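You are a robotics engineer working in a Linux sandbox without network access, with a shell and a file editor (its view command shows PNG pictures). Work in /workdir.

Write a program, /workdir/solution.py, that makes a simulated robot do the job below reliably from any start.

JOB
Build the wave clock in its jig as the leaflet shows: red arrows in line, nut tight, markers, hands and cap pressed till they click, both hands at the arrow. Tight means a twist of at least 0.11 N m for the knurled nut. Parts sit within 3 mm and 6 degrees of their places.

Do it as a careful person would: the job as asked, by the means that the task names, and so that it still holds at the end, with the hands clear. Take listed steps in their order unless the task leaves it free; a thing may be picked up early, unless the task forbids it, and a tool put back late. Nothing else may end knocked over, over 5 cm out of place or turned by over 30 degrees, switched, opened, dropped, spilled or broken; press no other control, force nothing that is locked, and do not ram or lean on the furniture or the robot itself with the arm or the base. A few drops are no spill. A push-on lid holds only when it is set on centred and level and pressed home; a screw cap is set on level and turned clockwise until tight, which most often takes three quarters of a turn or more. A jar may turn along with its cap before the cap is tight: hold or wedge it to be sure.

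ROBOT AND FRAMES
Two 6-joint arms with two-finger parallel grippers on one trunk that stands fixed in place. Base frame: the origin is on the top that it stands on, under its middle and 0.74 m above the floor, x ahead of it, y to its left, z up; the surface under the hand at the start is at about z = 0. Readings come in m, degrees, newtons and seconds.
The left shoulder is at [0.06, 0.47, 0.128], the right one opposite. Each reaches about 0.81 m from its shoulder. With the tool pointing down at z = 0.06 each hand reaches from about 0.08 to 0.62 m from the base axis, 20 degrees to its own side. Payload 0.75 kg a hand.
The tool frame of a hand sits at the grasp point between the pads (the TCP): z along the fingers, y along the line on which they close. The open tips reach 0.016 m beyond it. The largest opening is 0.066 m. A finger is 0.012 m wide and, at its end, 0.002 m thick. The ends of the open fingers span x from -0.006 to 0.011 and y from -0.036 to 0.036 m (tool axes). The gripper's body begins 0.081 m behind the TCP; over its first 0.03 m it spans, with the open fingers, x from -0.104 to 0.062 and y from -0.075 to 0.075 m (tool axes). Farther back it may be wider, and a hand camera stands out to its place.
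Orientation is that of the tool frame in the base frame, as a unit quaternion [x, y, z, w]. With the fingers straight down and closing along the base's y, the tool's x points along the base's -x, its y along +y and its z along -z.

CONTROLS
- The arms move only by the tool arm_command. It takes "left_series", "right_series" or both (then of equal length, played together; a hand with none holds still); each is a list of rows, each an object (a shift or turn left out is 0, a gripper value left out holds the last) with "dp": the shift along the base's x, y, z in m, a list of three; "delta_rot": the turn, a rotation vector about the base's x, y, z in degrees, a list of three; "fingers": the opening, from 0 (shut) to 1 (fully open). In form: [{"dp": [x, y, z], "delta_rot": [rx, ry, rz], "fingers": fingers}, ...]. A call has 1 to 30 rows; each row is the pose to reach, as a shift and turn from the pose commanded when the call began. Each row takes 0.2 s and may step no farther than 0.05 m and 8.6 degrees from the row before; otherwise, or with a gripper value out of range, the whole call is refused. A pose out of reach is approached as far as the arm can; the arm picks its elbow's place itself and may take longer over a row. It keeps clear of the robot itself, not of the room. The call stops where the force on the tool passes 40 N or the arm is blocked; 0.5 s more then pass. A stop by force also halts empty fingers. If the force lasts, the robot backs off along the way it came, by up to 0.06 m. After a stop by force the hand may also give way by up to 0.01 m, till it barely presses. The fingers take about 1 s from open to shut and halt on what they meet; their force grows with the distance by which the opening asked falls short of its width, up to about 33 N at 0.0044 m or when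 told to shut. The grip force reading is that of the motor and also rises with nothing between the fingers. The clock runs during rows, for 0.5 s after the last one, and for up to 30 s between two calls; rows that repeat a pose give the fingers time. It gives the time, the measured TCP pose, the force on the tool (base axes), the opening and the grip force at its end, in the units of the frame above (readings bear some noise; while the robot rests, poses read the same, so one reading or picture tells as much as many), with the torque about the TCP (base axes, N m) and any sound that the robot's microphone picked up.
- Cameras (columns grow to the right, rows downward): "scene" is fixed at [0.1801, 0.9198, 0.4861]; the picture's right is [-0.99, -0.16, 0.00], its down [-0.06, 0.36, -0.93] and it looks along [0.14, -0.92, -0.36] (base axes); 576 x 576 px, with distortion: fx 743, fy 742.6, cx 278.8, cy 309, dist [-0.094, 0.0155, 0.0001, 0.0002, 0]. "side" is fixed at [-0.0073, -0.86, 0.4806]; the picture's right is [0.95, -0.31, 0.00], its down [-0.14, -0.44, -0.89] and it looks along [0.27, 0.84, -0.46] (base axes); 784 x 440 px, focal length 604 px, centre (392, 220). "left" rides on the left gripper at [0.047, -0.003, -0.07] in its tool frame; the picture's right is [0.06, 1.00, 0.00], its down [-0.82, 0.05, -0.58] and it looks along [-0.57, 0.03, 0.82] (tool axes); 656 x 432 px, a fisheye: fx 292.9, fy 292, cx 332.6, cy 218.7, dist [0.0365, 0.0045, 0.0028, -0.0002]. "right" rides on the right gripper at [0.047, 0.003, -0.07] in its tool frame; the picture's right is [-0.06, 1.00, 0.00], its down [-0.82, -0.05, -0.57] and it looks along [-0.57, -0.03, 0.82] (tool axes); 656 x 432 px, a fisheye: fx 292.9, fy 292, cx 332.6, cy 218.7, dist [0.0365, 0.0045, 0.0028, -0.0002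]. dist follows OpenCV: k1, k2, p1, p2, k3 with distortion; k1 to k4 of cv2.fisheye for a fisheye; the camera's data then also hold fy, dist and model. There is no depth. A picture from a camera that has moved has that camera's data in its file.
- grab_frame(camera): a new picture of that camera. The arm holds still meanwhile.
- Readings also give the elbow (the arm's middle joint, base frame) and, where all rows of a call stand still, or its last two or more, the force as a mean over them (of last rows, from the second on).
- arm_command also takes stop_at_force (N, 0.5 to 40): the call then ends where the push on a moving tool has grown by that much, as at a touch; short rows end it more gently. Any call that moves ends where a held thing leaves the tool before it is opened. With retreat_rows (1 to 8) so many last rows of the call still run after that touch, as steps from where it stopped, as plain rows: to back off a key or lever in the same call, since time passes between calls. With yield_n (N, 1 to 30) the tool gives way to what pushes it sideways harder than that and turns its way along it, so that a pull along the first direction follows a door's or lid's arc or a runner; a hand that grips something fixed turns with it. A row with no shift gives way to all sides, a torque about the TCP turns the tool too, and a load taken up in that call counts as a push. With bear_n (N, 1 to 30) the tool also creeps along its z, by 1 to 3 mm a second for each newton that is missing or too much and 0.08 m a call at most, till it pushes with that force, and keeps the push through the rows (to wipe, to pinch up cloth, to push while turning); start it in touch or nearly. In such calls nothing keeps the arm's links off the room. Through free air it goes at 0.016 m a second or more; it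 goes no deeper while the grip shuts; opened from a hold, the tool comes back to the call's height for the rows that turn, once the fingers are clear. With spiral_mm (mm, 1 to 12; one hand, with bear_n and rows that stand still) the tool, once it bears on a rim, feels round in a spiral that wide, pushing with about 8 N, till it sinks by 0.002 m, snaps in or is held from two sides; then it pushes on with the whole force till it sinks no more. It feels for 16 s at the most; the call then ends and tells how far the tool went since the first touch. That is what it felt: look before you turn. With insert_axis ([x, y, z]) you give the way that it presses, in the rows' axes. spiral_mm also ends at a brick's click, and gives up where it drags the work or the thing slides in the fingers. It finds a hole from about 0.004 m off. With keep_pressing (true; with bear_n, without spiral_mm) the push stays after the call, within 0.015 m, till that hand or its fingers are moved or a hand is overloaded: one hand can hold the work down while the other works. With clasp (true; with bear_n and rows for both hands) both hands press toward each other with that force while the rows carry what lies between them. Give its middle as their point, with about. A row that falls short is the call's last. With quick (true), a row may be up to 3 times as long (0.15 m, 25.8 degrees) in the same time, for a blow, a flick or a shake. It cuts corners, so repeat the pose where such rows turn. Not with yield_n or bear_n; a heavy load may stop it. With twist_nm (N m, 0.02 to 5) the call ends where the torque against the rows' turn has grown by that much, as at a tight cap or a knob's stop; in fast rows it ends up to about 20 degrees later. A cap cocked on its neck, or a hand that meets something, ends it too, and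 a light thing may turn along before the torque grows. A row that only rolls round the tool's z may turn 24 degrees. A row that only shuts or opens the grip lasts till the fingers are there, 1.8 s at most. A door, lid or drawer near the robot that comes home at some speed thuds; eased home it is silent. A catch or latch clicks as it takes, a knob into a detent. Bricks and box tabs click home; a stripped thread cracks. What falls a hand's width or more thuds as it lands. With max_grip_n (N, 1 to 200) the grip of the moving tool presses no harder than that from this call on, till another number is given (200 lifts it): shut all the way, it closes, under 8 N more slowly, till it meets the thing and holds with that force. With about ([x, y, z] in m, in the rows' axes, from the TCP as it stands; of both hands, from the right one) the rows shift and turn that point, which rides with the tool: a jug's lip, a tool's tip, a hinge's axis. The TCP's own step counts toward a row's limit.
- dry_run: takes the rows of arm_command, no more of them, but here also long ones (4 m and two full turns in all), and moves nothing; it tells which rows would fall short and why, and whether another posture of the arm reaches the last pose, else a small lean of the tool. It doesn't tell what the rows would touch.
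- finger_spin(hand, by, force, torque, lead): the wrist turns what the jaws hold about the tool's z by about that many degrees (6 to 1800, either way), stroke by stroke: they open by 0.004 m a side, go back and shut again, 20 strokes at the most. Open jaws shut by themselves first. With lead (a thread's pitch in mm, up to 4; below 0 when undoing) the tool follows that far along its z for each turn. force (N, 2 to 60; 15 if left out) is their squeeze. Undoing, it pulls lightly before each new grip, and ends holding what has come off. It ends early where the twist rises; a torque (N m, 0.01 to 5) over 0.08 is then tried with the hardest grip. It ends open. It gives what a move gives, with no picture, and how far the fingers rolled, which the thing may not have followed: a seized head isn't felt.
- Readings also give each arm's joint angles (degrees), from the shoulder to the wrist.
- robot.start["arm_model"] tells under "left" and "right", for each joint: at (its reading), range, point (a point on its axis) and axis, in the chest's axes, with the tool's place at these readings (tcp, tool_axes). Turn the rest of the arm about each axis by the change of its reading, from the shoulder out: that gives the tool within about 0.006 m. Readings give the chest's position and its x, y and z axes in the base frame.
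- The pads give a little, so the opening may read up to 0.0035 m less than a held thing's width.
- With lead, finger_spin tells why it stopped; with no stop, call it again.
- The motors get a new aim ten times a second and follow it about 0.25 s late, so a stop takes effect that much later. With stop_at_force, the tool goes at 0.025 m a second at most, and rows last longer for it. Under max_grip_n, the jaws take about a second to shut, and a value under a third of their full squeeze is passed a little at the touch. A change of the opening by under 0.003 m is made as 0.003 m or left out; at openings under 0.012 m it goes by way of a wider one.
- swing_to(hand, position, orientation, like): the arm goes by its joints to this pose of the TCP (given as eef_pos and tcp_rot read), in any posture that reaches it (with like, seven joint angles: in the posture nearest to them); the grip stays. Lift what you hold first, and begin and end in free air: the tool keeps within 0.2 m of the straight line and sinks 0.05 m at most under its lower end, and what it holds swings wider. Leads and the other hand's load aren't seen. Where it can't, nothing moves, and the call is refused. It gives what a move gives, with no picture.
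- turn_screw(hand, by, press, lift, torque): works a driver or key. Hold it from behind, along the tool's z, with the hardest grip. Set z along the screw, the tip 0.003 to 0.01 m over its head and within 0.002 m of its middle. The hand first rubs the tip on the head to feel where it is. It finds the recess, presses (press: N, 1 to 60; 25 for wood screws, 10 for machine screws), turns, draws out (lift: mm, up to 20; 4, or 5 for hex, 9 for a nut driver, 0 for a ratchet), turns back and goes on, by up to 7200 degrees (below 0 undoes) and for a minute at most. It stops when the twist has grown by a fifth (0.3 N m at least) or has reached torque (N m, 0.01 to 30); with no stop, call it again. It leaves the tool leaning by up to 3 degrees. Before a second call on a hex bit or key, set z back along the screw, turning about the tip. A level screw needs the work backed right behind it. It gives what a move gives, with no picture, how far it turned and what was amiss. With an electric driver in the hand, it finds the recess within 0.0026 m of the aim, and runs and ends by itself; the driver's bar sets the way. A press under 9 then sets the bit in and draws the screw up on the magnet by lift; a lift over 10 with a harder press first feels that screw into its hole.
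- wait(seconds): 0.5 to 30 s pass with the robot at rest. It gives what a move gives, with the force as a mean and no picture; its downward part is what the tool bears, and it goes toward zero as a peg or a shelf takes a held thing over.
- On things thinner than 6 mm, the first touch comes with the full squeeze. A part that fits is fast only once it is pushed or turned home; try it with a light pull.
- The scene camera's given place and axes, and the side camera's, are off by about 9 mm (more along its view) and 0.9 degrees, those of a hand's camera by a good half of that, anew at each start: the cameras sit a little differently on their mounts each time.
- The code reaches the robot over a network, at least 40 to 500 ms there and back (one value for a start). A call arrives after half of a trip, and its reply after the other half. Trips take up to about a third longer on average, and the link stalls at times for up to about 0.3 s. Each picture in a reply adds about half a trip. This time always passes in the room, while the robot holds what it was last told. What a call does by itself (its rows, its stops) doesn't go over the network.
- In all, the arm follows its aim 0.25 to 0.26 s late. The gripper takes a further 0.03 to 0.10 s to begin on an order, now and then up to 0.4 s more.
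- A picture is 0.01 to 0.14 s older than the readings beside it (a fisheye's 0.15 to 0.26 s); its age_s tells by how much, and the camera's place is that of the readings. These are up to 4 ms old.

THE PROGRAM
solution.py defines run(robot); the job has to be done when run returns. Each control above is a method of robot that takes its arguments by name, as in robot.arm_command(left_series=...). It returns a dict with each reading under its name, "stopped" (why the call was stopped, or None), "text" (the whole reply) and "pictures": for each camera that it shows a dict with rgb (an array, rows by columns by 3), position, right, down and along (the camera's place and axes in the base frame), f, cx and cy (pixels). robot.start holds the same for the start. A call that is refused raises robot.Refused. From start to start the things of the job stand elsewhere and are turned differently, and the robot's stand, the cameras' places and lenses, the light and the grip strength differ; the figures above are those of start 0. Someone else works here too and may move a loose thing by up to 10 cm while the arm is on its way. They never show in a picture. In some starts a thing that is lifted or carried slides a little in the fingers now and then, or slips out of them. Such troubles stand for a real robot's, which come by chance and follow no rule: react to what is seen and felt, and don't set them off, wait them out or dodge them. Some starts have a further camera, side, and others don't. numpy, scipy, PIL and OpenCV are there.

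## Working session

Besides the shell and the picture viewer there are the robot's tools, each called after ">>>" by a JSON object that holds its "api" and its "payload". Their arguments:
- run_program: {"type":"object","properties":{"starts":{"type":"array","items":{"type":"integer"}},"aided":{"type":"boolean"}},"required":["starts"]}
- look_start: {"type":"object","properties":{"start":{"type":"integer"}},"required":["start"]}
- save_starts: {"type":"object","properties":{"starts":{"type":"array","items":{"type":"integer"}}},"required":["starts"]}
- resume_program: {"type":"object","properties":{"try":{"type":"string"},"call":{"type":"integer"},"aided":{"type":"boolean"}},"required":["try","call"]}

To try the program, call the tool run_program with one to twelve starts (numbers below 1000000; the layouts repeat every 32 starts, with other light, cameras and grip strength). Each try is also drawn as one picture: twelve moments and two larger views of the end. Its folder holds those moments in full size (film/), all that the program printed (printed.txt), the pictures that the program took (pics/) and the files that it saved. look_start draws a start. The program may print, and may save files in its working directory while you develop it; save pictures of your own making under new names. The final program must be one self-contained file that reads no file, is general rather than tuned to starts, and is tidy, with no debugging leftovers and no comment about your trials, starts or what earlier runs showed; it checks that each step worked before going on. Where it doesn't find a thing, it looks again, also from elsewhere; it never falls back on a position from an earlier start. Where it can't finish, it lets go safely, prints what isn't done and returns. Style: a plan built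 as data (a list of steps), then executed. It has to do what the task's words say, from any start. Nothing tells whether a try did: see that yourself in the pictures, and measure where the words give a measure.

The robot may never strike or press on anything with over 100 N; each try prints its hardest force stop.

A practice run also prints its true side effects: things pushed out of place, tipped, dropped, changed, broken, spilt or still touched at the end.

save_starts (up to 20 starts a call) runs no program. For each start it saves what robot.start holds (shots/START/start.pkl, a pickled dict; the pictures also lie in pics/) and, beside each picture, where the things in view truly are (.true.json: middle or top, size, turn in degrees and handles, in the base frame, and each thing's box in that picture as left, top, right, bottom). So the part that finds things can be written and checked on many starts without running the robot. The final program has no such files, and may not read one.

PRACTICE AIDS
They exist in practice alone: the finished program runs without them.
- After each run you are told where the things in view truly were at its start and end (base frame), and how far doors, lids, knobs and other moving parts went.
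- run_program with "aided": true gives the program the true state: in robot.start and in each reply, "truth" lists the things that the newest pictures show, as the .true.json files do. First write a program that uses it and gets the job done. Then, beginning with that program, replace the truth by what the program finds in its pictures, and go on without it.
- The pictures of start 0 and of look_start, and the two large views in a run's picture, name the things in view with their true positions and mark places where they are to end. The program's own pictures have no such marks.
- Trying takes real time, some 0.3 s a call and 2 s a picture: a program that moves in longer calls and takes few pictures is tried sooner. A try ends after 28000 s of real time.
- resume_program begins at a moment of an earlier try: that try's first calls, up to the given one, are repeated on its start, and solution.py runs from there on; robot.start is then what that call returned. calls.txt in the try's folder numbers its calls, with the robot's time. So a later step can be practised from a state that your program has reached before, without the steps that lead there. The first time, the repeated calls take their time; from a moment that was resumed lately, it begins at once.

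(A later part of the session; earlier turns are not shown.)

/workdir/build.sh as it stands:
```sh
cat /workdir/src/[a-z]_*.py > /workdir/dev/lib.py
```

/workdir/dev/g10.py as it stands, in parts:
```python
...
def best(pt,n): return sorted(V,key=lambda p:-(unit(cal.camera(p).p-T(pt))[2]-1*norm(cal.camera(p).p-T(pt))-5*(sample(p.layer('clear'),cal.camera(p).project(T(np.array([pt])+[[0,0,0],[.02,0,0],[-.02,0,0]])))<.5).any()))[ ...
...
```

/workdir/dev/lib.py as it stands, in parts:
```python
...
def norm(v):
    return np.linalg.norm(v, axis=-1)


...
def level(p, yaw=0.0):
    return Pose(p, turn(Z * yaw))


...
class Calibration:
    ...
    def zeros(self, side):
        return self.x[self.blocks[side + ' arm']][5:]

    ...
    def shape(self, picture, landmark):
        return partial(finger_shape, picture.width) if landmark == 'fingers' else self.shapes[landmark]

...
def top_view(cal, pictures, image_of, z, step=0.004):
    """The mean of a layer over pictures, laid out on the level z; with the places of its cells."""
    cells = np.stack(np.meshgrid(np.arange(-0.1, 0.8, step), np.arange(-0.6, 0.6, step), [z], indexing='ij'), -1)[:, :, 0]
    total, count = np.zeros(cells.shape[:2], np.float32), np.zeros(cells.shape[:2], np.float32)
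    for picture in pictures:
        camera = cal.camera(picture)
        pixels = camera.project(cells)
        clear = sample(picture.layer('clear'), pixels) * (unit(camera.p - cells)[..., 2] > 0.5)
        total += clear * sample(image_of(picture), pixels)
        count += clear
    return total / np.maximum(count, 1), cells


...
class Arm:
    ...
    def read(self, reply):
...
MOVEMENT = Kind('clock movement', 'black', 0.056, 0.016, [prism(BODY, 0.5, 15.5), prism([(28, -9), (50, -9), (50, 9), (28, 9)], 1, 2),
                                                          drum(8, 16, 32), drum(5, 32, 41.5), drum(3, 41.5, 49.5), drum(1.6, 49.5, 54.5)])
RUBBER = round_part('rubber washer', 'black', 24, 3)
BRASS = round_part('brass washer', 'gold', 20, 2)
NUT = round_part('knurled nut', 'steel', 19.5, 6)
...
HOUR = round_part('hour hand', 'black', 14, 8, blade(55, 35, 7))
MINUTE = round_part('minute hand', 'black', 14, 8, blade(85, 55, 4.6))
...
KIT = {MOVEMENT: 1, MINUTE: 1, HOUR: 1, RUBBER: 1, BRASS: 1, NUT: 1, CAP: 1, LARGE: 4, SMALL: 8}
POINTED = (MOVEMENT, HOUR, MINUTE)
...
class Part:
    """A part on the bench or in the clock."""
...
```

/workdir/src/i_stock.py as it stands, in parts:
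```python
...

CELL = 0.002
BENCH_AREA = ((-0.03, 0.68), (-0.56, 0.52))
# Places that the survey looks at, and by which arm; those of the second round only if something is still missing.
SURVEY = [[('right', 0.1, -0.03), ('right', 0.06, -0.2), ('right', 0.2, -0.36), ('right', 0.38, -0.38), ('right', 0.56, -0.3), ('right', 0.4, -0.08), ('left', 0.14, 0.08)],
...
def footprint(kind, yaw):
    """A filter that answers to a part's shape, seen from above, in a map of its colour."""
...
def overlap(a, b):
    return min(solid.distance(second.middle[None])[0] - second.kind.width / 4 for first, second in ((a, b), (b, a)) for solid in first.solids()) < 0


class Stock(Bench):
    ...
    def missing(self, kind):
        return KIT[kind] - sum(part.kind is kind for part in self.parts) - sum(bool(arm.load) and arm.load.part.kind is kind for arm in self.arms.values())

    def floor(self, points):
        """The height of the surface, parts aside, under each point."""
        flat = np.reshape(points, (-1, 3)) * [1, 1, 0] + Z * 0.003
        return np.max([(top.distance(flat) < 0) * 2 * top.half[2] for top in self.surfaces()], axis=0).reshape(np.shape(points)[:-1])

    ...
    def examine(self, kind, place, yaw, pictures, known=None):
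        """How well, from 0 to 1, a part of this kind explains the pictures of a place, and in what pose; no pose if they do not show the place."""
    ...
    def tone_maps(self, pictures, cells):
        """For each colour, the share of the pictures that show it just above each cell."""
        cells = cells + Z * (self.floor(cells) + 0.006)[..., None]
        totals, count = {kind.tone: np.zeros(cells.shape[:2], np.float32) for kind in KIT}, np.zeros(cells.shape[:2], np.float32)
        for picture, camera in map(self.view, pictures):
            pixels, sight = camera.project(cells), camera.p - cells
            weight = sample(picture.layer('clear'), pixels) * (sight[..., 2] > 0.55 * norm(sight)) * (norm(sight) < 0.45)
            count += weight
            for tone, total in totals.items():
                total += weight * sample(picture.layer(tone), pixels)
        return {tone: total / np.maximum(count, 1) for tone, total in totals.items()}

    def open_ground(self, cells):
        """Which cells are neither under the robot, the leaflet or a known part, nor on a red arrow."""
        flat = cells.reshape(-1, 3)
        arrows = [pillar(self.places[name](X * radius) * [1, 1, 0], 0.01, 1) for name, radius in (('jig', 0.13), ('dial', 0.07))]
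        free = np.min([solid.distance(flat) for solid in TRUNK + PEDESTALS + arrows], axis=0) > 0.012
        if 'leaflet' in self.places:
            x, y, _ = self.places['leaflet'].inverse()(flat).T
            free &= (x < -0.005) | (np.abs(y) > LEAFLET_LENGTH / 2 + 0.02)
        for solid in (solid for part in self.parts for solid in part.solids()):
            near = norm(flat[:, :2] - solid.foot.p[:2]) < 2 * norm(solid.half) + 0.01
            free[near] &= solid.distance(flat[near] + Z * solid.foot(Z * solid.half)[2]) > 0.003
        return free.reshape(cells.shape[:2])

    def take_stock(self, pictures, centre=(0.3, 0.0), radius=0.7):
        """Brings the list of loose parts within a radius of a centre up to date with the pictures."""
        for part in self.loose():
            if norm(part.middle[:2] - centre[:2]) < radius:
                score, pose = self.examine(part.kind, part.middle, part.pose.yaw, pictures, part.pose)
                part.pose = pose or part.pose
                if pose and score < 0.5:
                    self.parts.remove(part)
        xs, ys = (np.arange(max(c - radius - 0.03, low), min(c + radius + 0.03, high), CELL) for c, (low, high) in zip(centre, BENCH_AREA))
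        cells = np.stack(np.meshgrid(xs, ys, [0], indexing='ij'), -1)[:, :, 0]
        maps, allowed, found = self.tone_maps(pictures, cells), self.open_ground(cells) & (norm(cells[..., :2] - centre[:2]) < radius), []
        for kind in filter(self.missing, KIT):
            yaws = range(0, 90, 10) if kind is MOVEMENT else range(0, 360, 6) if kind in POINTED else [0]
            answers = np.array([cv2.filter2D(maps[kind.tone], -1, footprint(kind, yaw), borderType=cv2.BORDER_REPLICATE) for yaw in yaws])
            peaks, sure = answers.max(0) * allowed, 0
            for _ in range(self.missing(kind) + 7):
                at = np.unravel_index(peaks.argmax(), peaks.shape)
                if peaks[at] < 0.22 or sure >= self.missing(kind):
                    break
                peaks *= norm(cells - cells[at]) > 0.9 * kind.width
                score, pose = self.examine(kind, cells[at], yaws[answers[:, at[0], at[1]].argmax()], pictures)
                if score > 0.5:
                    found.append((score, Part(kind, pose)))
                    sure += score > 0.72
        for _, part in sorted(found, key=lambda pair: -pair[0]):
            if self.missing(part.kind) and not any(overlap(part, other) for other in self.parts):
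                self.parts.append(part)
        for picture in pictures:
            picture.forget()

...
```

View /workdir/tmp/m.png

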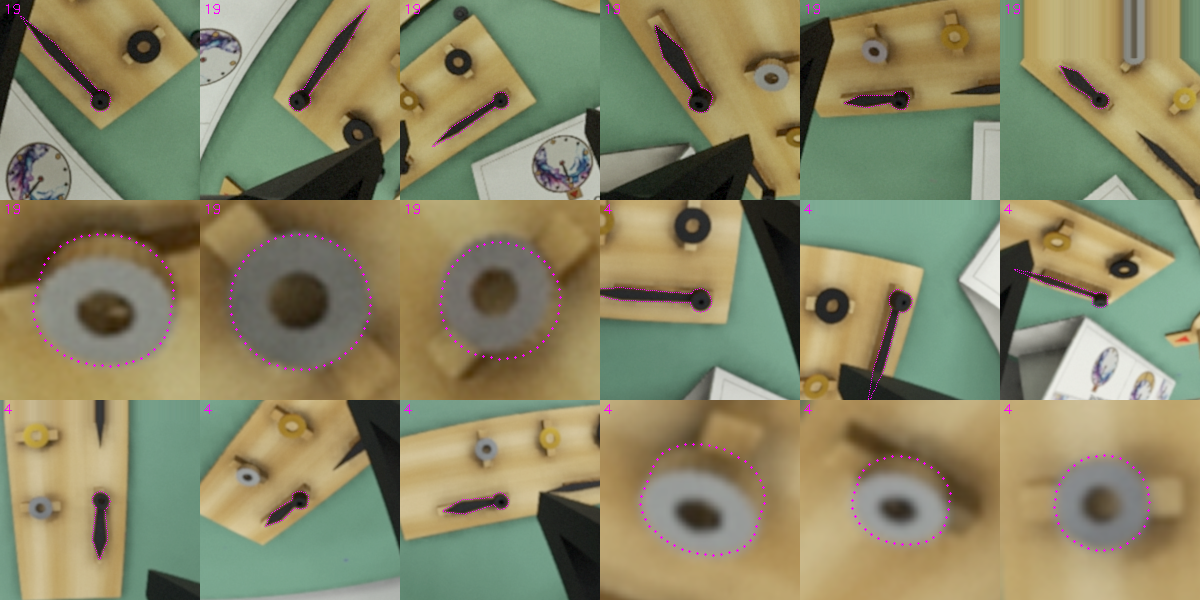

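```bash
cd /workdir; python - <<'E'
p='/workdir/src/i_stock.py'; s=open(p).read()
s=s.replace("""totals, count = {kind.tone: np.zeros(cells.shape[:2], np.float32) for kind in KIT}, np.zeros(cells.shape[:2], np.float32)""",
"""count = np.zeros(cells.shape[:2], np.float32)
        totals = {tone: count.copy() for tone in {'bench'} | {kind.tone for kind in KIT}}""")
s=s.replace('''    def open_ground(self, cells):
        """Which cells are neither under the robot, the leaflet or a known part, nor on a red arrow."""
        flat = cells.reshape(-1, 3)
''','''    def open_ground(self, cells, bench):
        """Which cells are on the table, but neither under the robot, the leaflet or a known part, nor on a red arrow."""
        flat, table = cells.reshape(-1, 3), np.zeros(bench.shape, np.uint8)
        ground = np.argwhere((bench > 0.5) | (self.floor(cells) > 0))[:, ::-1].astype(np.int32)
        if len(ground):
            cv2.fillConvexPoly(table, cv2.convexHull(ground), 1)
''')
s=s.replace("        return free.reshape(cells.shape[:2])","        return free.reshape(bench.shape) & ndimage.binary_erosion(table, iterations=8)")
a=s.index("        maps, allowed, found ="); b=s.index("        for _, part in sorted(found")
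s=s[:a]+'''        maps, doubtful = self.tone_maps(pictures, cells), []
        for kind in filter(self.missing, KIT):
            allowed = self.open_ground(cells, maps['bench']) & (norm(cells[..., :2] - centre[:2]) < radius)
            for place, yaw in itertools.islice(self.candidates(kind, cells, maps[kind.tone], allowed), self.missing(kind) + 7):
                score, pose = self.examine(kind, place, yaw, pictures)
                if score > SURE:
                    self.enter(Part(kind, pose))
                elif score > PLAUSIBLE:
                    doubtful.append((score, Part(kind, pose)))
                if not self.missing(kind):
                    break
'''+s[b:]
s=s.replace('''        for _, part in sorted(found, key=lambda pair: -pair[0]):
            if self.missing(part.kind) and not any(overlap(part, other) for other in self.parts):
                self.parts.append(part)
''','''        for _, part in sorted(doubtful, key=lambda pair: -pair[0]):
            self.enter(part)
''')
s=s.replace('''    def take_stock(self''','''    def candidates(self, kind, cells, tones, allowed):
        """Places, each with a yaw, at which a part of this kind may be: its slot in the tray, then where its colour and shape show best."""
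        if kind in TRAY_SLOTS:
            slot = self.places['tray'] @ level(TRAY_SLOTS[kind])
            if np.any(allowed & (norm(cells - slot.p) < CELL)):
                yield slot.p, slot.yaw
        yaws = range(0, 90, 10) if kind is MOVEMENT else range(0, 360, 6) if kind in POINTED else [0]
        answers = np.array([cv2.filter2D(tones, -1, footprint(kind, yaw), borderType=cv2.BORDER_REPLICATE) for yaw in yaws])
        peaks = answers.max(0) * allowed
        while peaks.max() > 0.22:
            at = np.unravel_index(peaks.argmax(), peaks.shape)
            peaks *= norm(cells - cells[at]) > 0.9 * kind.width
            yield cells[at], yaws[answers[:, at[0], at[1]].argmax()]

    def enter(self, part):
        if self.missing(part.kind) and not any(overlap(part, other) for other in self.parts):
            self.parts.append(part)

    def take_stock(self''')
s=s.replace("if pose and score < 0.5:","if pose and score < PLAUSIBLE:")
s=s.replace("CELL = 0.002\n","CELL = 0.002\nPLAUSIBLE, SURE = 0.5, 0.66\n")
s=s.replace("BENCH_AREA = ((-0.03, 0.68), (-0.56, 0.52))","BENCH_AREA = ((-0.05, 0.7), (-0.6, 0.56))\nTRAY_SLOTS = {RUBBER: (-0.09, -0.025, 0), BRASS: (-0.03, -0.025, 0), NUT: (0.03, -0.025, 0), MINUTE: (-0.1, 0.025, 0), HOUR: (0.025, 0.025, 0)}")
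open(p,'w').write(s)
E
sh build.sh; cd dev; python s2.py
```

```text
019_start28 9.1 s {}
  
019_start6 8.3 s {}
  
019_start19 9.2 s {}
  large marker [ 0.14  -0.069] e=[ 0.7 -1.5 -0.4] tilt 0/0 yaw 0/-95.0
019_start4 8.3 s {}
  small marker [ 0.34  -0.095] e=[-0.2  0.9  1.5] tilt 180/91 yaw -0/-176.0
```

```bash
cd /workdir; df -h . | tail -1; du -sh runs; ls runs/019_start4 runs/019_start4/pics | head -24; sed -n 1,6p runs/019_start4/calls.txt | cut -c1-200; sed -n '/def sheet/,/^def /p' dev/base.py; tail -22 runs/019_start4/replies.txt | cut -c1-160
```

```text
/dev/vda        252G  3.1G   79G   4% /
1.4G	runs
runs/019_start4:
calls.txt
ck_cal.pkl
film
film.png
pics
printed.txt
replies.txt
solution.py

runs/019_start4/pics:
000_left.json
000_left.png
000_right.json
000_right.png
000_scene.json
000_scene.png
000_side.json
000_side.png
003_left.json
003_left.png
006_left.json
006_left.png
010_right.json
1 2.3 s arm_command
2 4.7 s arm_command
3 4.9 s grab_frame
4 7.5 s arm_command
5 7.7 s grab_frame
6 10.5 s arm_command
def sheet(ims,f='/workdir/tmp/m.png',cols=3,s=1.0,labels=None,crop=None):
    out=[]
    for k,im in enumerate(ims):
        if crop: im=im[crop[1]:crop[3],crop[0]:crop[2]]
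        im=cv2.resize(np.ascontiguousarray(im),None,fx=s,fy=s,interpolation=cv2.INTER_AREA if s<1 else cv2.INTER_CUBIC)
        if im.ndim==2: im=cv2.cvtColor(im,cv2.COLOR_GRAY2RGB)
        if labels is not None: cv2.putText(im,str(labels[k]),(3,13),0,0.45,(255,0,255))
        out.append(im)
    h=max(o.shape[0] for o in out); w=max(o.shape[1] for o in out); cols=min(cols,len(out))
    W=np.zeros((h*((len(out)+cols-1)//cols),w*cols,3),np.uint8)
    for k,o in enumerate(out): W[(k//cols)*h:(k//cols)*h+o.shape[0],(k%cols)*w:(k%cols)*w+o.shape[1]]=o
    cv2.imwrite(f,W[:,:,::-1])
chest axes: [[1.0, 0.0, 0.0], [0.0, 1.0, 0.0], [0.0, 0.0, 1.0]]
#101 arm_command {} [4]
clock: 260.9
left_eef_pos: [0.2679, 0.4383, 0.2201]
left_tcp_rot: [0.018, 0.999, -0.03, -0.02]
left_contact_force: [-0.6, -0.6, 0.1]
left_ft_torque: [-0.01, 0.15, 0.0]
left_grip_width: 0.066
left_grip_force: 0.0
left_joint angles: [5.2, -27.0, 0.0, 117.6, 3.6, 91.5, 3.1]
left_elbow: [-0.0227, 0.4781, 0.422]
right_eef_pos: [0.2678, -0.449, 0.2187]
right_tcp_rot: [0.005, 1.0, -0.006, 0.012]
right_contact_force: [1.8, -0.5, -0.7]
right_ft_torque: [-0.02, 0.03, 0.03]
right_grip_width: 0.0658
right_grip_force: 0.0
right_joint angles: [6.6, -29.5, 0.0, 119.5, -0.9, 88.7, 7.2]
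right_elbow: [-0.0349, -0.4811, 0.4189]
left joints allow a turn about the tool's z of: [170.0, -170.0]
chest position: [0.0002, -0.0, 0.1279]
chest axes: [[1.0, 0.0, 0.0], [0.0, 1.0, 0.0], [0.0, 0.0, 1.0]]
```

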